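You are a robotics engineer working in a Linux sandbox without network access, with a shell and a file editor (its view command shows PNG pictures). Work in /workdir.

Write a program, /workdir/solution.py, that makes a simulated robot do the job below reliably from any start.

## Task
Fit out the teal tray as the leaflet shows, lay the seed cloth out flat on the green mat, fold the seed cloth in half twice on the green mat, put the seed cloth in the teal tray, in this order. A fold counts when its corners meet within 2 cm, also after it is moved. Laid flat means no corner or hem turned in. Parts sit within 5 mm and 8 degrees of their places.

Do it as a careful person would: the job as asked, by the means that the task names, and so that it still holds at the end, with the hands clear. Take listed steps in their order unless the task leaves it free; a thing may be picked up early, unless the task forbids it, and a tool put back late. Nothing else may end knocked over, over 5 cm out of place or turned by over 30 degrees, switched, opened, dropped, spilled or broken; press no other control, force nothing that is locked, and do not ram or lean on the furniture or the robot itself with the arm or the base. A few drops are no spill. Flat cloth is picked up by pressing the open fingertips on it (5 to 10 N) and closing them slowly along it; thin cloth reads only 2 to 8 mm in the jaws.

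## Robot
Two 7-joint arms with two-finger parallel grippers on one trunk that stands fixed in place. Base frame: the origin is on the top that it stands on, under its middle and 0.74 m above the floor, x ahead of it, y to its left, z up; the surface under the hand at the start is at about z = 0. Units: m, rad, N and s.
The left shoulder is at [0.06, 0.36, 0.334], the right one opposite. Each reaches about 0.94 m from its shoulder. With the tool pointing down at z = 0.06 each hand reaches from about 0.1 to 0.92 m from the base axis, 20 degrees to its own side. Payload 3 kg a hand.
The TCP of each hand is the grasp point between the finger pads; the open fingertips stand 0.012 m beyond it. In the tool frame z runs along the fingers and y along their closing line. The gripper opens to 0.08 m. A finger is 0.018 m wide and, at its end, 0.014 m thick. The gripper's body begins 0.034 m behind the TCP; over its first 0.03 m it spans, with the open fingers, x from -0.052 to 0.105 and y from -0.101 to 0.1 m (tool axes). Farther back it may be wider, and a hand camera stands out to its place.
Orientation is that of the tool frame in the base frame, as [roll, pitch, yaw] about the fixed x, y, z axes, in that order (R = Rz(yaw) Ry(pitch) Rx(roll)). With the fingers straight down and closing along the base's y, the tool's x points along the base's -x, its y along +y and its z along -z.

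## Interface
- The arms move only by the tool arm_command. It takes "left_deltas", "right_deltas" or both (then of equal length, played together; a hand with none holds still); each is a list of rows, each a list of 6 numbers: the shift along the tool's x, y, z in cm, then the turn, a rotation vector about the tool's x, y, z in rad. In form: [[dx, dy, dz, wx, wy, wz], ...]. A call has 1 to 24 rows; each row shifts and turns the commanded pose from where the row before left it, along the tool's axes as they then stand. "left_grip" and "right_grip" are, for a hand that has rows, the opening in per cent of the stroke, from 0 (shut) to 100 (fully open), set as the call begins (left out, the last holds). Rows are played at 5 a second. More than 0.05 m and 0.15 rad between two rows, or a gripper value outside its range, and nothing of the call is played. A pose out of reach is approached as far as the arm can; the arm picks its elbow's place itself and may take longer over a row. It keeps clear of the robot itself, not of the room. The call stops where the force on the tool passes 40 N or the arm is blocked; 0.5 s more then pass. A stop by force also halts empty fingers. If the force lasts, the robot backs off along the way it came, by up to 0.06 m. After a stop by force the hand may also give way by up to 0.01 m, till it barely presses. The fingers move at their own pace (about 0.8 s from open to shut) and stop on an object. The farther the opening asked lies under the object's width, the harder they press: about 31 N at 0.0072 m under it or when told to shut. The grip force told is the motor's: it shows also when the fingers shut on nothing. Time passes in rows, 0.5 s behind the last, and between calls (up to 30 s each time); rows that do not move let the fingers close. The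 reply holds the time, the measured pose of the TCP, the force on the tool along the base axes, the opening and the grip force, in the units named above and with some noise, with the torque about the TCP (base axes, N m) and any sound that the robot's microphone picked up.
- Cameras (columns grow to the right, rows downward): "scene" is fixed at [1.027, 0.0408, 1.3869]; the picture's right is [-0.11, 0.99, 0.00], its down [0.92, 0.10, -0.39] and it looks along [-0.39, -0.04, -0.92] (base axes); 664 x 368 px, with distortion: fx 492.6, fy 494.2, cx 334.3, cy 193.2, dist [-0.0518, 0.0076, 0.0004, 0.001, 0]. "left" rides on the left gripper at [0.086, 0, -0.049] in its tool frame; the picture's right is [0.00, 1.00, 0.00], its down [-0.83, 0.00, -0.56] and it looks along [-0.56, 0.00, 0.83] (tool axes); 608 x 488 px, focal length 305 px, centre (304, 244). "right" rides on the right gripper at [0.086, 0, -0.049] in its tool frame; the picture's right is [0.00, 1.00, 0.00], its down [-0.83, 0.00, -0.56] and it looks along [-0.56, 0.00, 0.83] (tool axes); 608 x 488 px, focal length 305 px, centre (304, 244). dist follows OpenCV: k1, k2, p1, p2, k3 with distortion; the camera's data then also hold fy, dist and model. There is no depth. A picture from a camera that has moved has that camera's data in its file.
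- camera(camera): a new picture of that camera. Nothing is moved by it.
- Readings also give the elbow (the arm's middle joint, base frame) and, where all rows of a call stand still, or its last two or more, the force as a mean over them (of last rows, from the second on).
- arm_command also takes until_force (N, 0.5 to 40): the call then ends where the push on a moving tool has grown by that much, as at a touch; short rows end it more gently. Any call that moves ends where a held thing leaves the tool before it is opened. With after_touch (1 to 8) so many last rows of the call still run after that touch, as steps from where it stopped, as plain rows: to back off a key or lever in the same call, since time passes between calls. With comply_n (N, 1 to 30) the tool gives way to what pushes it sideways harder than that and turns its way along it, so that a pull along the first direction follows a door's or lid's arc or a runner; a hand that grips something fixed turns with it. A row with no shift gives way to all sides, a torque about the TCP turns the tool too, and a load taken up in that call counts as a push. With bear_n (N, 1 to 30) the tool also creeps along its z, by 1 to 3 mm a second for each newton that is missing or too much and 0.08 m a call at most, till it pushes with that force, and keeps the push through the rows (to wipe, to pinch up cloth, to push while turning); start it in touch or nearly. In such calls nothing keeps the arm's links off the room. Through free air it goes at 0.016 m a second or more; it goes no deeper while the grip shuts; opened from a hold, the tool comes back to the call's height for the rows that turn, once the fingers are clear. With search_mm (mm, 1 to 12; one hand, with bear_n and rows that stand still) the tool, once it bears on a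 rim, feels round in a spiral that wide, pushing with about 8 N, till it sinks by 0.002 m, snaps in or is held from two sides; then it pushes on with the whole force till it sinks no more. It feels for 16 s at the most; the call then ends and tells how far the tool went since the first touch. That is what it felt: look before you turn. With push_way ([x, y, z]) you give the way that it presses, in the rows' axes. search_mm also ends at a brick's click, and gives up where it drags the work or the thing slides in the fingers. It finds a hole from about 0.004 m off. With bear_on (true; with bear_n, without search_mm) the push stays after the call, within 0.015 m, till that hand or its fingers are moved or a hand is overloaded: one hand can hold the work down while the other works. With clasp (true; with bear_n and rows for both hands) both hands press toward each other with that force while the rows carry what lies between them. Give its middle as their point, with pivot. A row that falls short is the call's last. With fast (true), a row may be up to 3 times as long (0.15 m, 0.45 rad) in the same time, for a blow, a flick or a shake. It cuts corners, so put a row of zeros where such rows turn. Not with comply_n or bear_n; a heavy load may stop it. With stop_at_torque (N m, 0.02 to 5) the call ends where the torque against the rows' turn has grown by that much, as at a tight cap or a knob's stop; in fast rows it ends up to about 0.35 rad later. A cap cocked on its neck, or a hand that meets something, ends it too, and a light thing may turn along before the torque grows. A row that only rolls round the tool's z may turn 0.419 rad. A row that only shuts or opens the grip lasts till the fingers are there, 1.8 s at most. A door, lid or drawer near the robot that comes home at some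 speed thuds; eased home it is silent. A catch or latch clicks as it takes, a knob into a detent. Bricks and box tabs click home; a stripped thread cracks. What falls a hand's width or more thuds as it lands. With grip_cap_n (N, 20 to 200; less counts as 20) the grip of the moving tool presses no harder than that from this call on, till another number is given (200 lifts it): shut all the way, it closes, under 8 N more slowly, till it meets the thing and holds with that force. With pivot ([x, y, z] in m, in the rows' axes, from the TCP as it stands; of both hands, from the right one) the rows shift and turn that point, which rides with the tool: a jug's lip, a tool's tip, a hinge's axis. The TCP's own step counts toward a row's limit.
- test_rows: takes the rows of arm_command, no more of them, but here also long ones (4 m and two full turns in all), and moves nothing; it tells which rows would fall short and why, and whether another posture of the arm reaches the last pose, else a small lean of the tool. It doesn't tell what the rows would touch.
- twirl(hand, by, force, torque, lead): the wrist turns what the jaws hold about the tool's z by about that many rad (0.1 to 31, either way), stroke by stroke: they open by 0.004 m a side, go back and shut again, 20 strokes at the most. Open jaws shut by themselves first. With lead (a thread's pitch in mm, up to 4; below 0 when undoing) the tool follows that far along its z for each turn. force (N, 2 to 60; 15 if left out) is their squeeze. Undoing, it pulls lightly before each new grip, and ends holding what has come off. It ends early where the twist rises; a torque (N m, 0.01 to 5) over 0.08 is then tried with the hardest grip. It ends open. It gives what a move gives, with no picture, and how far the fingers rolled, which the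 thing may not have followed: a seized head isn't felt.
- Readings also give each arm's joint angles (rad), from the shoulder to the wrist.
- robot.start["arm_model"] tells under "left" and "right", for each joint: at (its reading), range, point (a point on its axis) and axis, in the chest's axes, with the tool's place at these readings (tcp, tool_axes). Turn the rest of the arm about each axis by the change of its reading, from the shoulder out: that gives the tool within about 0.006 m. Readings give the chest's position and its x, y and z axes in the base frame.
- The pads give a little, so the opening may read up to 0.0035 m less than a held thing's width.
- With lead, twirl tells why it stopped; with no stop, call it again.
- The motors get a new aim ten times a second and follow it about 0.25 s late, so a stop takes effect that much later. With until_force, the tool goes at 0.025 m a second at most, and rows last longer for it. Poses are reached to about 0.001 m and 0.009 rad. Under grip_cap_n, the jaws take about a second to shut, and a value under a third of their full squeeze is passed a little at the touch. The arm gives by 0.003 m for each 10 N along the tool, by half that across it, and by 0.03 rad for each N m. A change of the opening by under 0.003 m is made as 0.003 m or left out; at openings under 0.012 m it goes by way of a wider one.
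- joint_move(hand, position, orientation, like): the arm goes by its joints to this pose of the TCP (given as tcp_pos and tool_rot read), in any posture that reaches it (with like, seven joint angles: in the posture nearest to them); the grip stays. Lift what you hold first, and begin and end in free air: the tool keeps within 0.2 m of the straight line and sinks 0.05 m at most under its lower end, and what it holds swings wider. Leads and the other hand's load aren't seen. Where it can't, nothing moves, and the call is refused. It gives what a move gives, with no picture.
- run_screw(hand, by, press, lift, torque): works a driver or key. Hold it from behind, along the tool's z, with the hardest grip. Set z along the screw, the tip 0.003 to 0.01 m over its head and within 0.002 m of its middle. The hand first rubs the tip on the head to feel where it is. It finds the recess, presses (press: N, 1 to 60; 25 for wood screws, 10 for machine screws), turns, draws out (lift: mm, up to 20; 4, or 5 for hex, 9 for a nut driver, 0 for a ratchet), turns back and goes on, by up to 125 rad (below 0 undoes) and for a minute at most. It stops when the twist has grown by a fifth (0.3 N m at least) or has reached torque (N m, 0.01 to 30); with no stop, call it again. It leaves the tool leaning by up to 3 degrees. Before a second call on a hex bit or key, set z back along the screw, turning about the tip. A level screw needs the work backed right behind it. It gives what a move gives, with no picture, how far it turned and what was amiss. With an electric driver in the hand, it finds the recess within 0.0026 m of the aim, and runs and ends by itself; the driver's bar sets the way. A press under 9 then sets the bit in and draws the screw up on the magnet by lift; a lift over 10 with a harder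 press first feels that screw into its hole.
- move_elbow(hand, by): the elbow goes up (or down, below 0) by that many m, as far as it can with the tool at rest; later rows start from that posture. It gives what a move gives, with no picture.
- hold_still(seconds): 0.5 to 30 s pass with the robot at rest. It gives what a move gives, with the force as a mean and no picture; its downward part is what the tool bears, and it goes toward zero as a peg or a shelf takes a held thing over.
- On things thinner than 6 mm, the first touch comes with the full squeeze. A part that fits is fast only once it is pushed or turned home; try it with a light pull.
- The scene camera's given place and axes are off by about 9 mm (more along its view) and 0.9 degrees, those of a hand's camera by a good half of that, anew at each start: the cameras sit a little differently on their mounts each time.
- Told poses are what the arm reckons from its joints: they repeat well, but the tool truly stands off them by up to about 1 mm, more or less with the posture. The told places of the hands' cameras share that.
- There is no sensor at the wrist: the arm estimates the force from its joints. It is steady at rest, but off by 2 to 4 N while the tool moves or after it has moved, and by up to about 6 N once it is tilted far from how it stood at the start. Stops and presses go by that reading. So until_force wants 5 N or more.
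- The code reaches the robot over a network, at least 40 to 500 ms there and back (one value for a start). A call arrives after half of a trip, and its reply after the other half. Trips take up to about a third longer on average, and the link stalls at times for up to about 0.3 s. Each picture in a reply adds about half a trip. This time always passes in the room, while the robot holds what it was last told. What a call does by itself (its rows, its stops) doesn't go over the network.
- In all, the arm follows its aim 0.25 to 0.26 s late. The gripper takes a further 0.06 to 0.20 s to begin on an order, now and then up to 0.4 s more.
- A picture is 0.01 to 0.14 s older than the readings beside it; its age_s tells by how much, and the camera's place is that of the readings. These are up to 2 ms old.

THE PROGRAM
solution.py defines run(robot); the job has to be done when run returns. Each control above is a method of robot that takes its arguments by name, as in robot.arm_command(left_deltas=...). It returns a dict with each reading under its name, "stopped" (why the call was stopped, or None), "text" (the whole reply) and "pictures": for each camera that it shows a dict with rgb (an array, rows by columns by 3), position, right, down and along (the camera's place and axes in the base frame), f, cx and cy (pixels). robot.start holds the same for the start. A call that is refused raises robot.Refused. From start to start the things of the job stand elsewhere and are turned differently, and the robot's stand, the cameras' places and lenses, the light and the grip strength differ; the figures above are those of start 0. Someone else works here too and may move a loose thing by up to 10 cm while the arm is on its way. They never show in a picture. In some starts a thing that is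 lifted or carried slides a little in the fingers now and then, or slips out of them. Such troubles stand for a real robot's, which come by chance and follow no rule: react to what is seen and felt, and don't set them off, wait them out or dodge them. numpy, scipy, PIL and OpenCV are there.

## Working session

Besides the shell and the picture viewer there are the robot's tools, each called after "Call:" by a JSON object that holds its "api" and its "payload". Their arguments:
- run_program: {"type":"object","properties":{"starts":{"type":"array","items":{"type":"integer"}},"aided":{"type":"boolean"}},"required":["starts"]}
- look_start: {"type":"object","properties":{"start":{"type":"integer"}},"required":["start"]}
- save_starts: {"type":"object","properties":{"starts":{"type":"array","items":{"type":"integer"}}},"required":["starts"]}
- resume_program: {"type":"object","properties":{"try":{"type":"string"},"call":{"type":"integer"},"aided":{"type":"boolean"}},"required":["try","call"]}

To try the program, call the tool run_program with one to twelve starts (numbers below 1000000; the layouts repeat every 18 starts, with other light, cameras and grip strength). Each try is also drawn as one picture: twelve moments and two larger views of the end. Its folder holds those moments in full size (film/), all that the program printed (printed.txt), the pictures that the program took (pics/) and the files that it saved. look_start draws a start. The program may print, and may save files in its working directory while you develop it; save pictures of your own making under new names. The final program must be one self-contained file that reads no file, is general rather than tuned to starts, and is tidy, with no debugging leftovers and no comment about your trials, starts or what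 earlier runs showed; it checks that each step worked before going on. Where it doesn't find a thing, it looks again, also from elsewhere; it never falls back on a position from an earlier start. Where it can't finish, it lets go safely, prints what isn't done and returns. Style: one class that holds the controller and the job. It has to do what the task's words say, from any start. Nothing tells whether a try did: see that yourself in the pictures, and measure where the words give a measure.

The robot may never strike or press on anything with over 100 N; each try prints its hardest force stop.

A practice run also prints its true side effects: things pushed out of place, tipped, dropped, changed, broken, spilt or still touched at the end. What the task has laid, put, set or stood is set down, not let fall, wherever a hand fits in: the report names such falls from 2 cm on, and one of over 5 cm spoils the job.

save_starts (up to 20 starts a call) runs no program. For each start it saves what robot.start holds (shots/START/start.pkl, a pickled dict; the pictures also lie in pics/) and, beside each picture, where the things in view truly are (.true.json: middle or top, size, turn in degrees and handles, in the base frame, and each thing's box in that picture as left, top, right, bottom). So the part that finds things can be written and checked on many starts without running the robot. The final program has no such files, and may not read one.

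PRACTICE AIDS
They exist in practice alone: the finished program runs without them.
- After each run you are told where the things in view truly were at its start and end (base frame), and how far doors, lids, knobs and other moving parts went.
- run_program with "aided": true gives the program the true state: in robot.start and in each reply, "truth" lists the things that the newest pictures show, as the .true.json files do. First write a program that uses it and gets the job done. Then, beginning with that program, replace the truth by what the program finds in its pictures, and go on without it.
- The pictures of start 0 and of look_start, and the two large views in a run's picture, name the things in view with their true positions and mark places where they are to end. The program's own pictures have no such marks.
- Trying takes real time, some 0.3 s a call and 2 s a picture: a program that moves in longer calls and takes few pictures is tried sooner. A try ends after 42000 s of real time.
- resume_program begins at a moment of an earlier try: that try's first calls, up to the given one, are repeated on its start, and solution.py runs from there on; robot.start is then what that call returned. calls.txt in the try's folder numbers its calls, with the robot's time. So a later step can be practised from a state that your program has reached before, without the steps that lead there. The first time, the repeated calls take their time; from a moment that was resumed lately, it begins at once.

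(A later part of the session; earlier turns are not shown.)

```bash
cd /workdir && cat src/b_vision.py src/c_parts_vision.py src/d_cloth_vision.py
```

```text
# ---------------------------------------------------------------- pictures

def make_view(picture, hand, opening):
    """A pinhole view: the picture, and its camera's place and axes as the robot tells them."""
    rgb = np.asarray(picture["rgb"], np.float32)
    f, cx, cy = picture["f"], picture["cx"], picture["cy"]
    if picture.get("dist") is not None:
        lens = np.array([[f, 0, cx], [0, picture.get("fy", f), cy], [0, 0, 1.0]])
        ideal = np.array([[f, 0, cx], [0, f, cy], [0, 0, 1.0]])
        rgb = cv2.undistort(rgb, lens, np.asarray(picture["dist"], float), None, ideal)
    axes = Rotation.from_matrix(np.column_stack([picture[k] for k in ("right", "down", "along")]))
    return SimpleNamespace(hand=hand, opening=opening, rgb=rgb, place=np.asarray(picture["position"], float),
                           axes=axes.as_matrix(), f=f, centre=np.array([cx, cy], float))


def remounted(view, offset):
    """The view with its camera shifted and turned in its own axes."""
    return SimpleNamespace(**{**vars(view), "place": view.place + view.axes @ offset[:3],
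                              "axes": view.axes @ Rotation.from_rotvec(offset[3:]).as_matrix()})


def seen_from_hand(view, p):
    """The view in the upright axes of a hand at a pose."""
    axes = tool_axes(p) @ FLIP
    return SimpleNamespace(**{**vars(view), "place": (view.place - p[:3]) @ axes, "axes": axes.T @ view.axes})


def project(view, points):
    local = (np.asarray(points, float) - view.place) @ view.axes
    return view.centre + view.f * local[..., :2] / np.maximum(local[..., 2:], 1e-4)


def on_plane(view, pixels, z=0.0):
    """Where the rays of some pixels meet a level plane."""
    rays = at((np.asarray(pixels, float) - view.centre) / view.f, 1.0) @ view.axes.T
    return view.place + rays * (z - view.place[2]) / np.minimum(rays[..., 2:], -1e-3)


def sample(image, pixels, fill=0.0):
    pixels = np.clip(pixels, -1e4, 1e4).astype(np.float32)
    return cv2.remap(image, pixels[..., 0], pixels[..., 1], cv2.INTER_LINEAR,
                     borderMode=cv2.BORDER_CONSTANT, borderValue=(fill,) * 4)


def chroma(rgb, blur=1.0):
    """log(G/R) and log(G/B): colour without brightness."""
    logs = np.log(cv2.GaussianBlur(rgb, (0, 0), blur) + 4.0)
    return logs[..., 1] - logs[..., 0], logs[..., 1] - logs[..., 2]


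def mat_mask(rgb):
    red, blue = chroma(rgb, 1.5)
    return (red > 0.1) & (red + blue > 0.25) & (red - blue < 0.46)


def finger_mask(view):
    """The part of a hand's picture where its own fingers can be."""
    v, u = np.indices(view.rgb.shape[:2])
    below = (v - view.centre[1]) / view.f
    rise = ramp(below, 0.3, 0.8)
    aside = np.abs(u - view.centre[0]) / view.f * (0.095 - 0.045 * rise) - view.opening / 2
    return (below > 0.22) & (aside > -0.017) & (aside < 0.022 + 0.008 * rise)


def table_grid(low, high, pitch):
    """The places of the cells of a map of the table."""
    axes = [np.arange(a, b, pitch) for a, b in zip(low, high)]
    return np.stack(np.meshgrid(*axes, indexing="ij"), -1)


def contour_of(mask, grid):
    """The outline of a map's largest patch, in metres, or None."""
    found = cv2.findContours(mask.astype(np.uint8), cv2.RETR_EXTERNAL, cv2.CHAIN_APPROX_NONE)[0]
    if not found:
        return None
    cells = max(found, key=cv2.contourArea)[:, 0]
    return grid[cells[:, 1], cells[:, 0]]


def area_of(polygon):
    return 0.5 * float(cross(polygon, np.roll(polygon, -1, 0)).sum())


def find_edges(view, image, points, tangents, outward, reach, least):
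    """Look across a model's edges for the steepest outward fall of an image (NaN is unseen).

    Returns the pixels found, the edges' normals in the picture, which points found one and which are in view.
    """
    pixels = project(view, points)
    along = unit(project(view, points + 1e-3 * tangents) - pixels)
    normals = along[:, ::-1] * [1, -1]
    normals *= np.sign(((project(view, points + 1e-3 * outward) - pixels) * normals).sum(1))[:, None]
    steps = np.arange(-reach - 2, reach + 2.01, 0.5)
    line = pixels[:, None] + steps[:, None] * normals[:, None]
    profile = np.mean([sample(image, line + k * along[:, None], np.nan) for k in (-2, -1, 0, 1, 2)], 0)
    seen = np.isfinite(profile).all(1)
    profile = cv2.GaussianBlur(np.nan_to_num(profile), (7, 1), 1.2, borderType=cv2.BORDER_REPLICATE)
    fall = profile[:, :-6] - profile[:, 6:]
    best = fall[:, 1:-1].argmax(1) + 1
    before, peak, after = (fall[np.arange(len(best)), best + k] for k in (-1, 0, 1))
    shift = np.clip(0.5 * (before - after) / np.minimum(before - 2 * peak + after, -1e-9), -1, 1)
    found = seen & (peak > least) & (peak >= np.maximum(before, after))
    return pixels + (steps[best + 3] + 0.5 * shift)[:, None] * normals, normals, found, seen


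def fit_edges(model, params, guess, slack, images, reach, least):
    """One round of fitting a model's edges to pictures, looking so many pixels to either side.

    model(params) lists (view, points, tangents, outward) for each image; slack is how far each
    parameter may well be from the guess. Returns the parameters and the share of edge that fits.
    """
    hits = [find_edges(view, image, *edges, reach, least) for (view, *edges), image in zip(model(params), images)]

    def misses(trial):
        return np.concatenate([((project(view, points) - pixels) * normals).sum(1)[found]
                               for (view, points, *_), (pixels, normals, found, _) in zip(model(trial), hits)])

    params = least_squares(lambda trial: np.append(misses(trial), (trial - guess) / slack), params,
                           x_scale=slack, loss="cauchy", f_scale=max(0.5, reach / 4), max_nfev=25).x
    return params, np.sum(np.abs(misses(params)) < 1.2) / max(20, sum(seen.sum() for *_, seen in hits))


def hide_fingers(view, image):
    return np.where(finger_mask(view), np.nan, image).astype(np.float32)


# ---------------------------------------------------------------- the mat and the cameras' mounts

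def locate_mat(views):
    """The mat's middle, turn and size, roughly, or None."""
    grid = table_grid((0.15, -0.6), (0.9, 0.6), 0.003)
    green = np.any([sample(mat_mask(v.rgb).astype(np.float32), project(v, at(grid, 0.0))) > 0.5 for v in views], 0)
    edge = contour_of(cv2.morphologyEx(green.astype(np.uint8), cv2.MORPH_OPEN, np.ones((7, 7))), grid)
    if edge is None or abs(area_of(edge)) < 0.06:
        return None
    centre, size, degrees = cv2.minAreaRect(edge.astype(np.float32))
    return np.array([*centre, wrap(np.radians(degrees), np.pi / 2), np.mean(size)])


def calibrate(views, mat):
    """Find the mat and how each hand's camera truly sits, from views of the mat's edges."""
    gains = {}
    for hand in HANDS:
        green = np.vstack([v.rgb[mat_mask(v.rgb)] for v in views if v.hand == hand])
        logs = np.log(np.median(green, 0) + 4.0)
        red, blue = logs[1] - logs[[0, 2]] - MAT_CHROMA
        gains[hand] = np.exp([red, 0.0, blue]).astype(np.float32)
    images = []
    for view in views:
        rgb = view.rgb * gains[view.hand]
        red, blue = chroma(rgb)
        greenness = (rgb[..., 1] - 0.5 * (rgb[..., 0] + rgb[..., 2])) / np.median(rgb[mat_mask(rgb)][:, 1])
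        other = cv2.dilate(((red > 0.5) | (red < -0.13)).astype(np.uint8), np.ones((3, 3))) > 0
        images.append(hide_fingers(view, np.where(other, np.nan, greenness)))

    def model(params):
        edges = outline(rectangle(params[12:14], params[14], params[15], params[16]), 40, 0.01)
        mounts = dict(zip(HANDS, params[:12].reshape(2, 6)))
        return [(remounted(view, mounts[view.hand]), *edges) for view in views]

    params = guess = np.array([0.0] * 12 + [*mat, mat[3]])
    for reach in (16, 8, 3, 2):
        params, share = fit_edges(model, params, guess, ([0.006] * 3 + [0.012] * 3) * 2 + [0.05] * 5, images, reach, 0.05)
    mounts = dict(zip(HANDS, params[:12].reshape(2, 6)))
    return gains, mounts, np.append(params[12:15], params[15:].mean()), share


# ---------------------------------------------------------------- the tray and its parts
# A thing's place is [x, y, z, yaw, pitch, roll] of its middle; a label's is that of its plate.

FIXED = 1e-5


def tealness(view):
    red, blue = chroma(view.rgb, 0.8)
    return hide_fingers(view, ramp(red - blue, 0.15, 0.6))


def yellowness(view):
    red, blue = chroma(view.rgb, 0.8)
    return hide_fingers(view, np.clip(blue, 0.15, 0.6) * ramp(red, 0.1, 0.02))


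def brownness(view):
    red, blue = chroma(view.rgb, 0.8)
    return hide_fingers(view, ramp(blue - red, 0.2, 0.36))


def whiteness(view):
    logs = np.log(cv2.GaussianBlur(view.rgb, (0, 0), 0.7) + 4)
    return cv2.morphologyEx(2 * logs.min(-1) - logs.max(-1), cv2.MORPH_CLOSE, np.ones((9, 9)))


def mean_map(views, images, grid, z):
    """What the views show, on average, on a level plane."""
    maps = np.array([sample(image, project(view, at(grid, z)), np.nan) for view, image in zip(views, images)])
    return (np.nansum(maps, 0) / np.maximum(np.isfinite(maps).sum(0), 1)).astype(np.float32)


def covered(cells, yaw, size, pitch):
    return ramp(size[:2] / 2 - np.abs(cells @ turned(yaw)[:2, :2]), -pitch / 2, pitch / 2).prod(-1).astype(np.float32)


def find_box(maps, grid, size, degrees):
    """The rectangle that holds most in one of some level maps ({z: map}): its mean there, and its place."""
    pitch = grid[1, 0, 0] - grid[0, 0, 0]
    reach = np.ceil(np.hypot(*size[:2]) / 2 / pitch) * pitch
    cells = table_grid((-reach, -reach), (reach + pitch / 2,) * 2, pitch)
    found = []
    for yaw in np.radians(np.arange(-degrees, degrees, 3)):
        kernel = covered(cells, yaw, size, pitch)
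        for z, level in maps.items():
            scores = cv2.filter2D(level, -1, kernel / kernel.sum(), borderType=cv2.BORDER_CONSTANT)
            found.append((scores.max(), pose(grid.reshape(-1, 2)[scores.argmax()], z, yaw)))
    return max(found, key=lambda option: option[0])


def box_edges(eye, size, inset=0.003, middle=(0.0, 0.0, 0.0), tops_only=False):
    """Points, tangents and outward ways along the edges that make a box's outline, in its thing's axes."""
    parts = [np.zeros((3, 0, 3))]
    for i, a, b in product(range(3), (-1, 1), (-1, 1)):
        along, first, second = np.roll(np.eye(3), -i, 0) * [[1], [a], [b]]
        shows = [(eye - middle) @ normal > size @ np.abs(normal) / 2 for normal in (first, second)]
        if shows[0] != shows[1] and size[i] > 2 * inset and (not tops_only or (first + second)[2] > 0):
            steps = np.linspace(-1, 1, int(np.clip(size[i] / 0.004, 6, 30)))[:, None] * (size[i] / 2 - inset)
            parts.append(np.broadcast_arrays(middle + steps * along + (first + second) * size / 2, along, first + second))
    return np.concatenate(parts, 1)


def fit_thing(edges_from, views, images, guess, slack, reaches, least):
    """The place at which a thing's outline fits the pictures, and the share of it that fits."""
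    place = guess = np.array(guess, float)
    for reach in reaches:
        edges = [edges_from((view.place - place[:3]) @ turned(*place[3:])) for view in views]

        def model(trial):
            axes = turned(*trial[3:]).T
            return [(view, points @ axes + trial[:3], *(ways @ axes)) for view, (points, *ways) in zip(views, edges)]

        place, share = fit_edges(model, place, guess, slack, images, reach, least)
    return place, share


def fit_tray(views, guess):
    return fit_thing(lambda eye: box_edges(eye, TRAY, 0.02, tops_only=True), views, [tealness(view) for view in views],
                     guess, [0.01, 0.01, FIXED, 0.05, FIXED, FIXED], (14, 6, 3, 2), 0.15)


def fit_lath(views, images, guess, slack, reaches=(10, 5, 3, 2), size=LATH):
    return fit_thing(lambda eye: box_edges(eye, size), views, images, guess, slack, reaches, 0.05)


def fit_label(view, guess, slack, sunk):
    """Fit the label, of whose pointed stake so much is out of sight."""
    def edges_from(eye):
        edges = np.concatenate([box_edges(eye, PLATE), box_edges(eye, STAKE, 0.002, (0.0, 0.0, STAKE[2] / 2 - PLATE_HEIGHT))], 1)
        aside, up = np.abs(edges[0, :, 1]), edges[0, :, 2] + PLATE_HEIGHT
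        joint = (np.abs(up - STAKE[2]) < 0.001) & (aside < STAKE[1] / 2 + 0.001)
        edges[0, up < 0.001, 1] *= 0.3
        return edges[:, ~joint & (np.abs(up - 0.004) > 0.003) & (up > sunk - 0.001)]

    return fit_thing(edges_from, [view], [whiteness(view)], guess, slack, (14, 7, 4, 2), 0.15)


def locate_tray(views, grid):
    """The tray's place, or None."""
    votes = [np.where(yellowness(view) > 0.3, np.nan, 2 * ramp(tealness(view), 0.2, 0.5) - 1) for view in views]
    score, guess = find_box({TRAY[2] / 2: mean_map(views, votes, grid, 0.025)}, grid, TRAY, 45)
    place, share = fit_tray(views, guess)
    return place if score > 0.15 and share > 0.4 else None


def locate_pocket(view, tray):
    """The middle of the pocket's dark slot, or None if it is not about where the tray has it."""
    cells = table_grid((-0.0065, -0.0125), (0.0065, 0.0125), 0.00025)
    spots = tray[:2] + (POCKET + cells) @ turned(tray[3])[:2, :2].T
    green = sample(np.ascontiguousarray(view.rgb[..., 1]), project(view, at(spots, POCKET_THROAT)))
    light = cv2.blur(green, (57, 11))[5:-5, 28:-28]
    if light.min() > 0.6 * np.median(green):
        return None
    return spots[5:-5, 28:-28].reshape(-1, 2)[light.argmin()]


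def locate_board(views, grid):
    """The place of the board that the parts come on, or None."""
    images = [brownness(view) for view in views]
    score, guess = find_box({BOARD[2] / 2: mean_map(views, images, grid, BOARD[2])}, grid, BOARD, 90)
    place, _ = fit_thing(lambda eye: box_edges(eye, BOARD, 0.01), views, images, guess,
                         [0.005, 0.005, FIXED, 0.03, FIXED, FIXED], (8, 3), 0.2)
    return place if score > 0.5 else None


def locate_laths(views, grid, allowed, seats):
    """The places of up to four laths, the clearest first; seats are places where they may well be."""
    images = [yellowness(view) for view in views]
    maps = {z: allowed * mean_map(views, [ramp(image, 0.3, 0.45) for image in images], grid, z) for z in (0.008, 0.022, 0.036)}
    laths = []
    for _ in range(4):
        score, guess = find_box(maps, grid, LATH, 90)
        if score < 0.22:
            break
        fits = [fit_lath(views, images, seat, [0.003, 0.003, 0.002, 0.02, 0.02, 0.1], (5, 3, 2))
                for seat in seats if np.linalg.norm((seat - guess)[:2]) < 0.02]
        if not fits or fits[0][1] < 0.5:
            fits += [fit_lath(views, images, [*guess[:5], roll], [0.01, 0.01, 0.008, 0.05, 0.06, 0.3])
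                     for roll in (0.0, -0.7, 0.7, np.pi / 2)]
        place, share = max(fits, key=lambda fit: fit[1] - 0.06 * abs(np.sin(fit[0][5])))
        if share > 0.3:
            place[2] = max(place[2] + 0.001, np.abs(turned(*place[3:])[2, 1:]) @ LATH[1:] / 2)
            laths.append(np.append(place[:5], wrap(place[5], np.pi)))
        left = 1 - covered(grid - guess[:2], guess[3], LATH + 0.022, 0.004)
        maps = {z: level * left for z, level in maps.items()}
    return laths


def lath_ends(lath):
    return lath[:3] + np.outer([-1, 1], turned(*lath[3:])[:, 0]) * LATH[0] / 2


def slot_of(lath, tray):
    """The slot that a lath sits in, or None."""
    ends = (lath_ends(lath) - at(tray, TRAY_FLOOR + LATH[2] / 2)) @ turned(tray[3])
    slot = min(SLOTS, key=lambda across: abs(across - ends[:, 1].mean()))
    seated = np.abs(ends[:, 1] - slot).max() < 0.004 and abs(ends[:, 0].mean()) < 0.008 and ends[:, 2].max() < 0.009
    return slot if seated and abs(lath[5]) < 0.5 else None


# ---------------------------------------------------------------- the cloth

def pale_mask(rgb, bright):
    """Cream cloth and paper, as against the grey table, the mat, wood and the tray."""
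    red, blue = chroma(rgb, 1.0)
    return ((cv2.GaussianBlur(rgb[..., 0], (0, 0), 1.0) > bright) | (blue - red > 0.07)) & (blue - red < 0.34) & (red < 0.08)


def locate_leaflet(views, mat):
    """The line of the leaflet's foot, as its outward normal and its distance along that, or None."""
    grid = table_grid(mat[:2] + [-0.36, -0.26], mat[:2] + [-0.08, 0.26], 0.002)
    falls = []
    for view in views:
        light = hide_fingers(view, np.log(cv2.GaussianBlur(view.rgb[..., 0], (0, 0), 1.0) + 4))
        light = sample(light, project(view, at(grid, 0.0)), np.nan)
        falls.append(np.clip((light[:-4] - light[4:]) / 0.15, -1, 1))
    fall = np.nan_to_num(np.fmin.reduce(falls))
    points = grid[2:-2]
    off_mat_edge = np.abs((points - mat[:2]) @ way(mat[2]) + mat[3] / 2) > 0.007
    points, fall = points[(fall > 0.3) & off_mat_edge], fall[(fall > 0.3) & off_mat_edge]
    lines = []
    for angle in np.radians(np.arange(-35, 35.1, 0.5)):
        votes = np.convolve(np.histogram(points @ way(angle), 250, (0.1, 0.6), weights=fall)[0], np.ones(4), "same")
        lines.append((votes.max(), angle, 0.104 + 0.002 * votes.argmax()))
    votes, angle, depth = max(lines)
    return SimpleNamespace(normal=way(angle), depth=depth) if votes > 200 else None


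def cloth_outline(views, mat, leaflet, beyond=None):
    """The outline of the cloth on the table, anticlockwise in 2 mm steps, or None.

    With beyond, a point and a direction, only the part that lies ahead of that point counts.
    """
    grid = table_grid(mat[:2] - [0.26, 0.32], mat[:2] + [0.22, 0.32], 0.001)
    on_mat = np.abs((grid - mat[:2]) @ turned(mat[2])[:2, :2]).max(-1) < mat[3] / 2 - 0.003
    maps = []
    for view in views:
        pixels = project(view, at(grid, 0.002))
        smooth = cv2.GaussianBlur(view.rgb, (0, 0), 0.7)
        redness = hide_fingers(view, (smooth[..., 0] + 4) / (smooth[..., 1] + 4))
        over_mat = np.clip((sample(redness, pixels, np.nan) - 0.80) / 0.24, 0, 1)
        light = np.median(np.append(sample(smooth[..., 0], pixels)[on_mat & (over_mat > 0.9)], 255.0))
        over_table = sample(hide_fingers(view, pale_mask(view.rgb, 0.88 * light)), pixels, np.nan)
        maps.append(np.where(on_mat, over_mat, over_table))
    maps = np.array(maps)
    cloth = (np.nan_to_num(maps, nan=1.0).min(0) > 0.5) & np.isfinite(maps).any(0)
    if leaflet is not None:
        cloth &= grid @ leaflet.normal > leaflet.depth + 0.004
    if beyond is not None:
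        cloth &= (grid - beyond[0]) @ beyond[1] > 0
    cloth = cv2.morphologyEx(cloth.astype(np.uint8), cv2.MORPH_CLOSE, np.ones((3, 3)))
    cloth = cv2.morphologyEx(cloth, cv2.MORPH_OPEN, np.ones((4, 4)), anchor=(1, 1))
    count, labels = cv2.connectedComponents(cloth)
    if count < 2:
        return None
    return evened(contour_of(labels == 1 + np.bincount(labels[on_mat], minlength=count)[1:].argmax(), grid))


def outline_in_tray(view, tray):
    """The outline of the cloth as far as it lies over the tray, or None."""
    grid = table_grid(tray[:2] - 0.16, tray[:2] + 0.16, 0.001)
    red, blue = chroma(view.rgb, 0.8)
    pale = sample(hide_fingers(view, (blue - red > -0.2) & (blue - red < 0.45)), project(view, at(grid, 0.022))) > 0.5
    pale &= covered(grid - tray[:2], tray[3], TRAY - 0.004, 0.001) > 0.5
    return evened(contour_of(cv2.morphologyEx(pale.astype(np.uint8), cv2.MORPH_OPEN, np.ones((9, 9))), grid))


def evened(edge):
    """A contour made smooth and anticlockwise, in 2 mm steps, or None if it is too small for the cloth."""
    if edge is None or abs(area_of(edge)) < 0.002:
        return None
    edge = edge if area_of(edge) > 0 else edge[::-1]
    edge = np.mean([np.roll(edge, k, 0) for k in (-1, 0, 1)], 0)
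    run = np.append(0, np.cumsum(np.linalg.norm(np.roll(edge, -1, 0) - edge, axis=1)))
    steps = np.linspace(0, run[-1], round(run[-1] / 0.002), endpoint=False)
    return np.column_stack([np.interp(steps, run, np.append(edge[:, k], edge[0, k])) for k in (0, 1)])


def inner_angles(edge, span):
    ahead, behind = np.roll(edge, -span, 0) - edge, np.roll(edge, span, 0) - edge
    return np.degrees(np.arctan2(cross(ahead, behind), (ahead * behind).sum(1)) % (2 * np.pi))


def cloth_tips(edge):
    """The outline's pointed places, each with how much it looks like a free corner of the cloth."""
    fine, coarse = inner_angles(edge, 8), inner_angles(edge, 17)
    mean = 0.6 * fine + 0.4 * coarse
    lowest = np.min([np.roll(mean, k) for k in range(-9, 10)], 0)
    tips = []
    for k in np.flatnonzero((mean <= lowest) & (mean < 158)):
        inward = unit(unit(edge[(k + 14) % len(edge)] - edge[k]) + unit(edge[k - 14] - edge[k]))
        square = np.exp(-((fine[k] - 96) / 16) ** 2 - ((coarse[k] - 92) / 13) ** 2)
        sharp = 0.45 / (1 + np.exp((min(fine[k], coarse[k]) - 100) / 8))
        tips.append(SimpleNamespace(index=k, point=edge[k], inward=inward, angle=mean[k],
                                    corner=max(square, sharp, 0.03)))
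    return tips


def hem_between(edge, a, b):
    """How far the outline strays from the straight line between two of its tips."""
    if (b.index - a.index) % len(edge) > len(edge) / 2:
        a, b = b, a
    part = np.roll(edge, -a.index, 0)[:(b.index - a.index) % len(edge) + 1]
    return np.abs(cross(unit(b.point - a.point), part - a.point)).max()


def four_corners(edge):
    """The corners of a roughly rectangular outline, anticlockwise."""
    turn = np.radians(cv2.minAreaRect(edge.astype(np.float32))[2])
    return np.array([edge[np.argmax(edge @ way(turn + (k + 0.5) * np.pi / 2))] for k in range(4)])


def shape_of(edge):
    """An outline as a quadrangle: its corners, their angles, its sides and the deepest dent in each."""
    corners = four_corners(edge)
    places = [np.argmin(np.linalg.norm(edge - corner, axis=1)) for corner in corners]
    sides = np.roll(corners, -1, 0) - corners
    dents = []
    for place, following, side in zip(places, np.roll(places, -1), sides):
        part = np.roll(edge, -place, 0)[:(following - place) % len(edge) + 1]
        depths = cross(unit(side), part - part[0])
        dents.append((depths.max(), part[depths.argmax()]))
    return SimpleNamespace(corners=corners, angles=inner_angles(edge, 8)[places], sides=sides,
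                           lengths=np.linalg.norm(sides, axis=1), dents=dents, area=area_of(edge) / CLOTH ** 2)


def is_open(shape):
    return shape.area > 0.82 and shape.lengths.min() > CLOTH - 0.075 and max(depth for depth, _ in shape.dents) < 0.04


def lies_flat(shape):
    return (shape.area > 0.97 and shape.lengths.min() > CLOTH - 0.019 and shape.angles.max() < 122
            and max(depth for depth, _ in shape.dents) < 0.009)


def is_folded(edge, folds):
    """Whether an outline is that of the cloth folded squarely in half, once or twice."""
    sides = np.sort(cv2.minAreaRect(1000 * edge.astype(np.float32))[1]) / 1000
    excess = sides - CLOTH / np.array([2, folds])
    NOTE('   box', np.round(sides * 1000), round(area_of(edge) / sides.prod(), 3))
    return -0.014 < excess.min() and excess.max() < 0.015 and area_of(edge) > (0.97 - 0.025 * folds) * sides.prod()


def flaws_of(shape):
    """Where an open cloth falls short of its square: the points that its hems should reach, each with the way out."""
    flaws = []
    for k, (corner, side, length, (depth, dent)) in enumerate(zip(shape.corners, shape.sides, shape.lengths, shape.dents)):
        along, lack = unit(side), min(CLOTH - length, 0.02)
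        inward = left_of(along)
        if shape.angles[k] > 114:
            outward = unit(unit(shape.sides[k - 1]) - along)
            flaws.append((0, corner + 0.012 * outward, outward))
        if lack > 0.01:
            flaws += [(1, corner + 0.018 * inward - lack * along, -along), (1, corner + side + 0.018 * inward + lack * along, along)]
        if depth > 0.007:
            flaws.append((2, dent - depth * inward, -inward))
    return [flaw[1:] for flaw in sorted(flaws, key=lambda flaw: (flaw[0], flaw[2][0]))]


def end_of(corners, direction):
    """The two corners that lie farthest in a direction, the left one first."""
    pair = corners[np.argsort(corners @ direction)[2:]]
    return pair[np.argsort(-pair @ left_of(direction))]


def hem_of(corners, facing):
    """The side of a quadrangle that faces about one way: its middle, its length and the way it truly faces."""
    left, right = end_of(corners, way(facing))
    return SimpleNamespace(middle=(left + right) / 2, length=np.linalg.norm(left - right),
                           facing=facing + wrap(heading(left - right) - np.pi / 2 - facing))


def chord(edge, point, direction):
    """How far the cloth reaches from a point of its outline, up to 6 cm."""
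    polygon = edge.astype(np.float32)
    return next((d for d in np.arange(0.008, 0.06, 0.002)
                 if cv2.pointPolygonTest(polygon, tuple(map(float, point + d * direction)), False) < 0), 0.06)


def pair_worth(edge, a, b, held):
    """How much stretching the cloth between two tips promises, given where it was last let go.

    The best is two neighbouring corners. Next come the two ends of a long roll, which are opposite
    corners and let the other two hang out, and then a corner and a far point of its hem. The tip
    that trailed last is a corner, and the line to it from a single held point a diagonal.
    """
    span = np.linalg.norm(a.point - b.point)
    if span > 1.15 * CLOTH and area_of(edge) < 0.5 * CLOTH ** 2 and len(held) < 2:
        return 1.0
    if not 0.13 < span < 1.07 * CLOTH:
        return 0.0
    corner, was_held, aside = [a.corner, b.corner], [False, False], 1.0
    if len(held):
        away = np.linalg.norm(edge - held[0], axis=1) if len(held) == 1 else np.abs(cross(unit(held[0] - held[1]), edge - held[1]))
        for k, tip in enumerate((a, b)):
            trailing = np.clip(1 - (away.max() - away[tip.index]) / 0.06, 0, 1)
            was_held[k] = away[tip.index] < 0.045
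            corner[k] = 0.6 * corner[k] if was_held[k] else max(corner[k], 0.9 * trailing * (tip.angle < 125))
        if len(held) == 1:
            axis = unit(edge[away.argmax()] - held[0])
            aside = np.clip(max(abs(cross(axis, tip.point - held[0])) for tip in (a, b)) / 0.08, 0.1, 1)
    straight = np.exp(-(hem_between(edge, a, b) / 0.018) ** 2)
    neighbours = corner[0] * corner[1] * np.exp(-((span - CLOTH) / 0.05) ** 2)
    worth = min(span / CLOTH, 1) * (0.25 + max(corner)) * (0.55 + 0.45 * straight) + neighbours + 0.3 * min(corner)
    return worth * aside * (0.3 if all(was_held) else 1.0)
```

```bash
cd /workdir && cat dev/dbg.py dev/build.sh dev/r_pinch.py dev/r_cloth.py dev/a1.py dev/sum.sh dev/see.sh dev/ed.py dev/mont.py; ls runs | tail -30; nproc; free -g
```

```text
import pickle, time
_T0 = time.time()
_N = [0]
def LOG(tag, job, hands=HANDS):
    s = job.state
    print('%6.1f %-9s' % (s['time'], tag), *['%s %s F%s w%.1f g%.0f |' % (h[0], np.round(np.array(s[h + '_tcp_pos']) * 1000).astype(int), np.round(job.force(h)).astype(int), job.width(h) * 1000, s[h + '_grasp_force']) for h in hands], (s['stopped'] or '')[:110], 'rt%d' % (time.time() - _T0), file=open('log.txt', 'a'))
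PASSES = 14; FRESH_STARTS = 1
def NOTE(*a, **k):
    print(*a, file=open('log.txt', 'a'), **k)
_move = SproutingTrayJob.move
def move(self, paths, **k):
    goal = {h: np.atleast_2d(p)[-1].copy() for h, p in paths.items()}
    r = _move(self, paths, **k)
    if r and 'limit' in r: NOTE('FORCE', k, self.state['text'][:900].replace('\n', ' | '))
    for h in paths:
        off = np.linalg.norm((self.measured(h) - goal[h])[:3])
        if (r or off > 0.008) and 'until_force' not in k and 'bear_n' not in k:
            NOTE('%6.1f SHORT' % self.state['time'], h, np.round(goal[h], 3), 'off %.0f' % (off * 1000), np.round(self.state[h + '_joint angles'], 2), self.state[h + '_elbow'], (r or '')[:150])
    return r
SproutingTrayJob.move = move
_unw = SproutingTrayJob.unwind
def unwind(self):
    e = {h: np.array(self.state[h + '_joint angles']) for h in HANDS}
    _unw(self)
    for h in HANDS:
        if abs(e[h][2]) > 0.55: NOTE('   unwind', h, np.round(e[h], 2), np.round(self.state[h + '_joint angles'], 2), np.round(1000 * (self.measured(h) - self.aim[h])))
SproutingTrayJob.unwind = unwind
_look = SproutingTrayJob.look
def look(self, hand):
    cam = self.robot.camera
    class R:
        def camera(_, camera):
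            r = cam(camera=camera); self._truth = r.get('truth'); return r
    robot, self.robot = self.robot, R()
    try: v = _look(self, hand)
    finally: self.robot = robot
    self._views = getattr(self, '_views', [])[-3:] + [v]
    return v
SproutingTrayJob.look = look
def TRUE(job, name='seed cloth'):
    return [t for t in (getattr(job, '_truth', None) or []) if t['name'] == name]
def SHOW(job, edge, poses={}, text='', dy=0):
    _N[0] += 1
    lo = job.mat[:2] - [0.23, 0.25 - dy]
    grid = table_grid(lo, job.mat[:2] + [0.23, 0.25 + dy], 0.001)
    a, b = [sample(v.rgb, project(v, at(grid, 0.002))) for v in job._views[-2:]]
    im = np.clip(np.where(grid[..., 1:] > job.mat[1], a, b), 0, 255).astype(np.uint8)
    px = lambda p: (int(round((p[1] - lo[1]) * 1000)), int(round((p[0] - lo[0]) * 1000)))
    if edge is not None:
        for p in edge[::2]: cv2.circle(im, px(p), 0, (0, 0, 255), -1)
        for t in cloth_tips(edge):
            cv2.putText(im, '%d %.1f' % (t.angle, t.corner), px(t.point), 0, 0.4, (0, 0, 160), 1)
        text += ' area %.2f' % (area_of(edge) / CLOTH ** 2)
        sh = shape_of(edge); NOTE('   shape', np.round(sh.lengths * 1000), np.round(sh.angles), np.round([1000 * d for d, _ in sh.dents]))
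    for h, p in poses.items():
        d = tool_axes(p)[:2, 1] * 0.022
        cv2.line(im, px(p[:2] - d), px(p[:2] + d), (255, 0, 0) if h == 'left' else (255, 0, 255), 2)
        cv2.line(im, px(p[:2]), px(p[:2] + tool_axes(p)[:2, 0] * 0.05), (255, 0, 0) if h == 'left' else (255, 0, 255), 1)
    tr = TRUE(job)
    for t in tr:
        for k, c in enumerate(t['own_corners']): cv2.circle(im, px(c), 4, (255, 120, 0), 2)
        text += ' open %.2f' % t['lies_open']
        c = np.array(t['own_corners'])
        NOTE('   corners', np.round(c * 1000).astype(int).tolist(), 'sides', np.round(np.linalg.norm(c - np.roll(c, 1, 0), axis=1) * 1000), t['lies_open'], t['top_z'])
    cv2.putText(im, '%d %s' % (_N[0], text), (3, 452), 0, 0.7, (255, 255, 0), 2)
    cv2.imwrite('show_%02d.png' % _N[0], im[..., ::-1])
    pickle.dump(dict(edge=edge, truth=tr, mat=job.mat, leaflet=job.leaflet, gains=job.gains, mounts=job.mounts, tray=job.tray, board=job.board, laths=job.laths, label=job.label, poses=poses, aim=job.aim), open('show_%02d.pkl' % _N[0], 'wb'))
    NOTE('show', _N[0], text)
def RESUME(robot):
    import base64
    d = pickle.loads(base64.b64decode(_STATE))
    job = SproutingTrayJob.__new__(SproutingTrayJob)
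    st = robot.hold_still(seconds=0.5)
    job.__init__(SimpleNamespace(start=st)); job.robot = robot
    for k in ('mat', 'leaflet', 'gains', 'mounts', 'tray', 'aim', 'board', 'laths', 'label'):
        if k in d: setattr(job, k, d[k])
    job.aim = {h: job.measured(h) for h in HANDS}
    job._truth = d['truth']
    if job.tray is not None and len(job.tray) == 3: job.tray = pose(job.tray, 0.0155, job.tray[2])
    return job
_S = [0]
def SNAP(job, tag, cams=HANDS):
    _S[0] += 1
    ims = []
    for c in cams:
        r = job.robot.camera(camera=c)
        if r.get('truth'): job._truth = r['truth']
        im = np.array(r['pictures'][c]['rgb'])
        im = im[130:450, 104:504] if c != 'scene' else cv2.resize(im, (577, 320))
        ims.append(im)
    im = np.ascontiguousarray(np.hstack(ims)[..., ::-1])
    cv2.putText(im, '%d %s' % (_S[0], tag), (3, 310), 0, 0.6, (0, 0, 255), 2)
    cv2.imwrite('snap_%02d.png' % _S[0], im)
    for t in TRUE(job): NOTE('   snap', _S[0], tag, np.round(np.array(t['own_corners']) * 1000).astype(int).tolist(), t['lies_open'], t['top_z'])
def CORNERS(job):
    return np.array(TRUE(job)[0]['own_corners'])[:, :2]
def TRUE_TRAY(job):
    for st in (job._truth or []), (job.robot.start.get('truth') or []):
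        for t in st:
            if t['name'] == 'teal tray' and 'centre' in t:
                yaw = np.radians(t['yaw'] - 90); job.tray = pose(np.array(t['centre'][:2]) + 0.007 * way(yaw), 0.0155, yaw); return
def TRAYERR(job):
    tt = [t for t in TRUE(job, 'teal tray') if 'top' in t]
    NOTE('   tray', np.round(job.tray[:2] * 1000, 1), '%.1f' % np.degrees(job.tray[3]), *[(t['top'], t['yaw']) for t in tt])
def PARTS(job):
    NOTE('%6.1f round' % job.state['time'], 'board', None if job.board is None else np.round(job.board[:4], 3), 'rt%d' % (time.time() - _T0))
    if job.tray is not None: TRAYERR(job)
    for l in job.laths: NOTE('     lath', np.round(l[:3] * 1000), np.round(np.degrees(l[3:])), None if job.tray is None else slot_of(l, job.tray))
def CN(job, tag, ahead=0.0, look=True):
    if look: job.look('left')
    for t in TRUE(job):
        c = np.array(t['own_corners']); d = np.linalg.norm(c[:, None] - c, axis=-1)[np.triu_indices(4, 1)]
        NOTE('   CN', tag, str(np.round(c * 1000).astype(int).tolist()).replace(' ', ''), 'pairs %.0f %.0f all %.0f' % (*np.sort(d)[:2] * 1000, d.max() * 1000), t['top_z'])
_C = [0]
def CORNERVIEW(job, hand, edge, z):
    _C[0] += 1
    c = four_corners(edge); corner = c[np.argmax(c @ way(-np.pi / 4))]
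    t = hem_of(c, 0.0).facing; P = corner + 0.028 * way(t + 0.75 * np.pi)
    job.move({OTHER[hand]: job.rest_pose(OTHER[hand])})
    views = []
    for p in (pose(P, z + 0.07, t + (np.pi if hand == 'right' else -np.pi)), camera_pose(P, z + 0.14, t + (np.pi if hand == 'right' else -np.pi), -0.59), pose(P, z + 0.07, min(t, 0.1 if hand == 'left' else 1) + np.pi / 2)):
        job.move({hand: [pose(job.aim[hand], 0.2, *job.aim[hand][3:]), pose(p, 0.2, *p[3:]), p]}, rest=1)
        views.append(job.look(hand))
    job.move({hand: pose(job.aim[hand], 0.2, 0.0)})
    for v in views: v.rgb = v.rgb.astype(np.float16)
    pickle.dump(dict(views=[vars(v) for v in views], edge=edge, z=z, truth=TRUE(job), corner=corner, t=t), open('corner_%02d.pkl' % _C[0], 'wb'))
    cv2.imwrite('corner_%02d.png' % _C[0], np.clip(np.hstack([v.rgb[100:420, 124:484] for v in views]), 0, 255).astype(np.uint8)[..., ::-1])
#!/bin/bash
# build.sh runner [show.pkl]
cd /workdir; cat src/*.py dev/dbg.py > solution.py
if [ -n "$2" ]; then python3 - "$2" >> solution.py <<'P'
import sys,pickle,base64
d=pickle.load(open(sys.argv[1],'rb')); d.pop('edge',None)
print('_STATE = %r'%base64.b64encode(pickle.dumps(d)))
P
fi
cat dev/$1.py >> solution.py; python3 -m py_compile solution.py; date

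def trial(job, hand, hem, inward, yaw, v):
    depth, opening, th, force, steps, pitch = [(0.034, 0.044, 0.0012, 8, 1, 0), (0.034, 0.044, 0.003, 8, 1, 0), (0.034, 0.044, 0.0012, 15, 1, 0),
        (0.034, 0.044, 0.0016, 8, 4, 0), (0.041, 0.052, 0.0018, 8, 1, 0), (0.055, 0.066, 0.0018, 8, 1, 0)][v]
    g = hem_grip(hem, inward, yaw, depth, opening, th)
    if not job.can_press(hand, g.pose, g.opening): return
    job.move({OTHER[hand]: [job.rest_pose(OTHER[hand])] * 3, hand: [job.apart(hand, g.pose), raised(g.pose, 0.12), raised(g.pose, 0.025)]}, **{hand + '_grip': 100 * opening / STROKE})
    job.press({hand: g.pose}, force)
    m = job.measured(hand); p0 = job.aim[hand].copy()
    if steps == 1:
        job.move({hand: shifted(p0, g.follow)}, step=0.0112, rest=2, opening=0.0, bear_n=force)
    else:
        for o in (0.036, 0.028, 0.02, 0.013, 0.0):
            p = shifted(p0, g.follow * (1 - o / opening)); p[2] = job.aim[hand][2]; p[5] = g.pose[5] * (opening + 0.014) / (max(o, 0.016) + 0.014)
            job.move({hand: p}, step=0.0112, rest=1, opening=o, bear_n=force)
    m2 = job.measured(hand); w = job.width(hand)
    job.move({hand: raised(job.aim[hand], 0.025)}, opening=0.0, rest=2)
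    NOTE('TRIAL v%d %s yaw %.1f z %.1f %.1f roll %.1f/%.1f w %.1f %.1f g%.0f' % (v, hand[0], yaw, m[2] * 1000, m2[2] * 1000, m[5] * 58, g.pose[5] * 58, w * 1000, job.width(hand) * 1000, job.state[hand + '_grasp_force']))
    SNAP(job, 'v%d w%.1f' % (v, job.width(hand) * 1000), [hand])
    job.move({hand: raised(job.aim[hand], -0.02)})
    job.let_go([hand])

def run(robot):
    global HEM_OPENING, PASSES
    PASSES = 8
    job = SproutingTrayJob(robot)
    job.survey(); job.look_round()
    job.label = None if job.board is None else beside(job.board, HOLDER, BOARD[2] + PLATE_HEIGHT)
    k = int(abs(job.mounts['left'][0]) * 1e7) % 6
    try:
        edge = job.lay_flat()
        HEM_OPENING = 0.036
        for _ in range(3):
            made = job.fold_once(edge)
            edge = job.see_cloth(); CN(job, 'FOLDED' if made else 'MISSED', 0, False)
            if made: break
        for n, (hand, facing, aside) in enumerate((('left', np.pi / 2, 0.0), ('right', -np.pi / 2, 0.0), ('left', 0, 0.1), ('right', 0, -0.1), ('left', 0, 0.033), ('right', 0, -0.033))):
            hem = hem_of(four_corners(edge), facing); out = way(hem.facing)
            P = hem.middle + aside * left_of(out)
            near = edge[np.abs(cross(out, edge - P)) < 0.01] - P
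            trial(job, hand, P + (near @ out).max() * out, -out, hem.facing - SIDE[hand] * np.pi / 2, (k + n) % 6)
            edge = job.see_cloth()
    except Trouble as e:
        print(e); NOTE('TROUBLE', e)

def _parts(self):
    self.look_round()
    self.label = None if self.board is None else beside(self.board, HOLDER, BOARD[2] + PLATE_HEIGHT)
SproutingTrayJob.fit_laths = _parts
SproutingTrayJob.fit_label = lambda self: None

def run(robot):
    job = RESUME(robot)
    try:
        edge = job.see_cloth()
        c = four_corners(edge)
        sp = hem_of(c, 0.0); out = way(sp.facing); op = hem_of(c, np.pi)
        near = edge[np.abs(cross(out, edge - sp.middle)) < 0.015] - sp.middle
        P = {'left': sp.middle + ((near @ out).max() - 0.015) * out, 'right': sp.middle + ((near @ out).min() + 0.019) * out}
        Y = {'left': sp.facing - np.pi, 'right': sp.facing}
        grips = {h: plain_grip(P[h], Y[h], 0.07, 0.3) for h in HANDS}
        job.move({h: shifted(raised(grips[h].pose, 0.2), [0, 0.15 * SIDE[h]]) for h in HANDS})
        ok = job.pinch(grips); CN(job, 'pinched2'); SNAP(job, 'pinched2', ['left', 'right'])
        if not ok: return
        L = lambda y, z: {h: pose(P[h] + y * left_of(out), z, Y[h], 0.3) for h in HANDS}
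        job.carry(L(0, 0.09), step=0.015, rest=2); CN(job, 'mid')
        job.carry(L(-0.1, 0.165), step=0.015, rest=2); CN(job, 'up2'); SNAP(job, 'up2', ['left', 'right'])
        job.carry({h: [L(-0.06, 0.14)[h], L(-0.01, 0.11)[h]] for h in HANDS}, step=0.015); CN(job, 'half'); SNAP(job, 'half')
        job.carry({h: [L(0.065, 0.04)[h], L(0.095, 0.024)[h]] for h in HANDS}, step=0.015); CN(job, 'laid'); SNAP(job, 'laid')
        job.let_go(HANDS)
        job.move({h: shifted(job.aim[h], [0, 0.15 * SIDE[h]]) for h in HANDS})
        edge = job.see_cloth(); SHOW(job, edge); CN(job, 'FOLDED', 0, False)
    except Trouble as e:
        NOTE('TROUBLE', e)
#!/bin/bash
cd /workdir; n=${1:-$(ls -d runs/* | tail -1 | sed 's/runs.//; s/_.*//')}
for d in runs/${n}_*; do echo "== $d: $(grep '^show' $d/log.txt | sed 's/show [0-9]* //; s/ *area / /; s/ open.*//; s/sweep /s/' | tr '\n' ' ' | tr -s ' ')"; grep -E "TROUBLE|CN (${2:-FOLDED|END})|slip |FORCE" $d/log.txt | cut -c1-150; done
#!/bin/bash
cd /workdir; date; d=$(ls -d runs/* | tail -1); echo $d; grep -v -E '^   (snap|corners)' $d/log.txt | cut -c1-200; python3 dev/mont.py v/a.png ${1:-3} ${2:-0.55} $d/snap_*.png; python3 dev/mont.py v/b.png 3 0.8 $d/show_*.png
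python3 - <<'Q'
import cv2,numpy as np
a=cv2.imread('/workdir/v/a.png');b=cv2.imread('/workdir/v/b.png')
w=max(a.shape[1],b.shape[1]); P=lambda i:np.pad(i,((0,0),(0,w-i.shape[1]),(0,0)))
cv2.imwrite('/workdir/v/a.png',np.vstack([P(a),P(b)]))
Q
def sub(f, a, b):
    s = open(f).read(); assert s.count(a) == 1, (f, a, s.count(a)); open(f, 'w').write(s.replace(a, b))
def between(f, a, b, new):
    s = open(f).read(); assert s.count(a) == 1, (f, a, s.count(a)); i = s.index(a); j = len(s) if b is None else s.index(b, i + 1)
    open(f, 'w').write(s[:i] + new + s[j:])
A, B, C, D, E, F, G = ['/workdir/src/' + n + '.py' for n in ('a_head', 'b_vision', 'c_parts_vision', 'd_cloth_vision', 'e_class', 'f_parts', 'g_cloth')]
DBG = '/workdir/dev/dbg.py'
import sys,cv2,numpy as np
out=sys.argv[1]; cols=int(sys.argv[2]); sc=float(sys.argv[3])
ims=[]
for f in sys.argv[4:]:
    i=cv2.imread(f)
    i=cv2.resize(i,None,fx=sc,fy=sc,interpolation=cv2.INTER_CUBIC if sc>1 else cv2.INTER_AREA)
    cv2.putText(i,'/'.join(f.split('/')[-3:]).replace('/pics','').replace('.png',''),(3,14),0,0.5,(0,0,255),1)
    ims.append(i)
H=max(i.shape[0] for i in ims);W=max(i.shape[1] for i in ims)
rows=(len(ims)+cols-1)//cols
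M=np.zeros((rows*H,cols*W,3),np.uint8)
for k,i in enumerate(ims): M[k//cols*H:k//cols*H+i.shape[0],k%cols*W:k%cols*W+i.shape[1]]=i
cv2.imwrite(out,M)
052_start2
052_start3
052_start4
052_start5
052_start7
052_start9
053_start1
053_start10
053_start11
053_start14
053_start15
053_start16
053_start17
053_start2
053_start4
053_start6
053_start7
053_start8
054_start0
054_start10
054_start11
054_start13
054_start14
054_start17
054_start2
054_start3
054_start4
054_start5
054_start8
054_start9
2
               total        used        free      shared  buff/cache   available
Mem:               3           0           3           0           0           3
Swap:              0           0           0
```

```bash
cd /workdir && for s in 1 2 6 11 14 15 16; do echo "== $s"; grep -E "CN (FOLDED|spine|turned|stowed|END)|stayed" runs/053_start$s/log.txt | tail -5 | cut -c1-150; grep -E "pressed|pinch|lifted|stowed " runs/053_start$s/log.txt | grep -v CN | tail -4 | cut -c1-70; done
```

```text
== 1
   CN FOLDED [[607,-147,14],[597,-147,1],[598,-152,4],[606,-149,3]] pairs 6 9 all 16 0.015
   CN spine [[611,-151,13],[603,-156,1],[603,-161,4],[611,-158,3]] pairs 6 8 all 16 0.042
   CN turned [[606,81,12],[596,77,1],[596,71,4],[604,74,3]] pairs 7 9 all 16 0.085
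   stayed [-0.2  0.   2.6] 0.41
   CN stowed [[623,246,30],[607,234,17],[608,231,20],[613,231,20]] pairs 4 5 all 24 0.057
 737.9 pressed   l [532 -20  15] F[0 0 7] w67.3 g0 | r [ 461 -376  301
 740.5 pinch     l [534 -55  15] F[ 0  0 11] w8.4 g20 | r [ 461 -376  
 741.8 lifted    l [532 -54  25] F[ 1 -1  1] w7.2 g19 | r [ 461 -376  
 752.5 stowed    l [556 353  39] F[-1 -1  1] w7.2 g19 | r [ 461 -376  
== 2
   CN FOLDED [[616,-98,1],[610,-87,17],[615,-100,10],[616,-91,4]] pairs 8 9 all 20 0.021
   CN spine [[619,-108,1],[612,-97,17],[617,-110,10],[619,-101,4]] pairs 8 9 all 21 0.046
   CN turned [[612,130,1],[607,141,11],[609,127,10],[611,137,4]] pairs 8 9 all 16 0.086
   stayed [ 0.7 -1.6 -5.9] 0.55
   CN stowed [[619,291,17],[617,310,33],[619,293,26],[619,298,21]] pairs 7 8 all 25 0.058
 750.9 pressed   l [542  34  14] F[-2  2  7] w68.0 g0 | r [ 460 -325  
 753.6 pinch     l [543   0  15] F[ 1  1 10] w7.0 g21 | r [ 460 -325  
 754.9 lifted    l [541   0  25] F[ 1 -1 -1] w6.7 g20 | r [ 460 -325  
 765.5 stowed    l [550 409  39] F[ 2 -1 -1] w6.7 g21 | r [ 460 -325  
== 6
   CN FOLDED [[616,-138,3],[611,-125,14],[615,-138,13],[614,-135,9]] pairs 5 7 all 18 0.019
   CN spine [[620,-148,3],[613,-135,15],[619,-148,13],[617,-145,10]] pairs 5 8 all 19 0.048
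   CN turned [[634,88,3],[629,101,11],[633,89,12],[631,91,9]] pairs 4 7 all 16 0.09
   stayed [ 1.7 -0.4 -6.9] 0.58
   CN stowed [[636,237,25],[635,267,28],[635,252,27],[633,253,25]] pairs 3 14 all 30 0.062
 772.5 pressed   l [528 -15  15] F[-1  0  7] w67.9 g0 | r [ 459 -376  
 775.0 pinch     l [532 -50  15] F[ 1  0 10] w7.9 g12 | r [ 459 -376  
 776.0 lifted    l [530 -48  26] F[ 1 -2 -1] w4.9 g6 | r [ 459 -376  3
 784.7 stowed    l [560 361  40] F[ 0 -2  1] w4.9 g6 | r [ 459 -376  3
== 11
   CN FOLDED [[601,-123,3],[609,-106,1],[607,-115,2],[561,-117,4]] pairs 9 10 all 49 0.025
   CN spine [[597,-128,3],[609,-109,1],[608,-119,1],[562,-124,4]] pairs 10 14 all 49 0.047
   CN turned [[576,126,1],[586,144,1],[583,135,1],[537,134,1]] pairs 9 11 all 50 0.089
   stayed [ 4.9 -0.2  3.7] 0.5
   CN stowed [[593,290,18],[602,301,15],[601,297,17],[566,290,19]] pairs 5 11 all 38 0.061
 644.1 pressed   l [539   9  15] F[-3  1  7] w68.1 g0 | r [ 463 -324  
 646.5 pinch     l [538 -27  15] F[-2  0 11] w8.1 g5 | r [ 463 -324  3
 647.7 lifted    l [536 -25  25] F[0 0 0] w6.9 g3 | r [ 463 -324  301]
 657.9 stowed    l [546 401  39] F[-1 -1  2] w6.9 g2 | r [ 463 -324  3
== 14
   CN FOLDED [[619,-148,1],[620,-150,4],[620,-152,6],[622,-145,13]] pairs 3 4 all 13 0.015
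   CN spine [[622,-159,1],[622,-160,5],[622,-163,6],[623,-148,14]] pairs 3 4 all 17 0.044
   CN turned [[580,74,1],[581,73,4],[580,70,6],[583,85,11]] pairs 3 4 all 16 0.086
   stayed [0.4 0.1 5.7] 0.48
   CN stowed [[587,231,17],[589,233,20],[588,232,22],[594,249,28]] pairs 2 4 all 22 0.058
 636.3 pressed   l [541 -22  15] F[-3  2  8] w68.2 g1 | r [ 460 -376  
 638.2 pinch     l [543 -58  15] F[-1  0 10] w6.8 g8 | r [ 460 -376  3
 639.5 lifted    l [542 -56  25] F[0 0 0] w5.9 g5 | r [ 460 -376  300]
 648.8 stowed    l [523 349  39] F[ 0 -1  1] w5.8 g4 | r [ 460 -376  3
== 15
   CN FOLDED [[617,-147,3],[617,-145,1],[615,-145,15],[616,-148,5]] pairs 2 3 all 14 0.016
   CN spine [[621,-156,3],[620,-154,1],[618,-146,15],[620,-156,5]] pairs 2 3 all 16 0.045
   CN turned [[598,86,3],[598,88,1],[595,97,14],[597,86,5]] pairs 2 3 all 16 0.088
   stayed [0.8 0.4 2.2] 0.52
   CN stowed [[599,243,19],[599,244,17],[600,258,31],[599,245,22]] pairs 2 4 all 20 0.06
 684.5 pressed   l [544 -17  15] F[-2  1  8] w67.8 g0 | r [ 459 -377  
 687.0 pinch     l [546 -51  15] F[ 0  1 11] w8.3 g13 | r [ 459 -377  
 688.6 lifted    l [544 -50  24] F[ 2 -2  0] w5.2 g22 | r [ 459 -377  
 698.4 stowed    l [527 355  39] F[ 1 -1  0] w5.2 g22 | r [ 459 -377  
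== 16
   CN FOLDED [[618,-140,15],[618,-142,8],[615,-143,5],[615,-140,1]] pairs 4 5 all 14 0.015
   CN spine [[617,-145,15],[617,-152,9],[615,-154,6],[615,-151,2]] pairs 4 5 all 14 0.045
   CN turned [[610,80,14],[609,71,8],[607,69,4],[607,70,2]] pairs 2 5 all 16 0.088
   stayed [ 2.9 -0.2  0.8] 0.5
   CN stowed [[614,247,31],[610,235,27],[609,233,22],[603,212,21]] pairs 5 13 all 38 0.06
 674.3 pressed   l [539 -13  14] F[-3  1  7] w68.2 g0 | r [ 460 -374  
 676.9 pinch     l [542 -48  15] F[-1 -1 10] w5.9 g14 | r [ 460 -374  
 678.5 lifted    l [540 -47  24] F[0 0 0] w4.7 g22 | r [ 460 -374  301
 687.9 stowed    l [546 349  39] F[-1  0  0] w4.0 g22 | r [ 460 -374  
```

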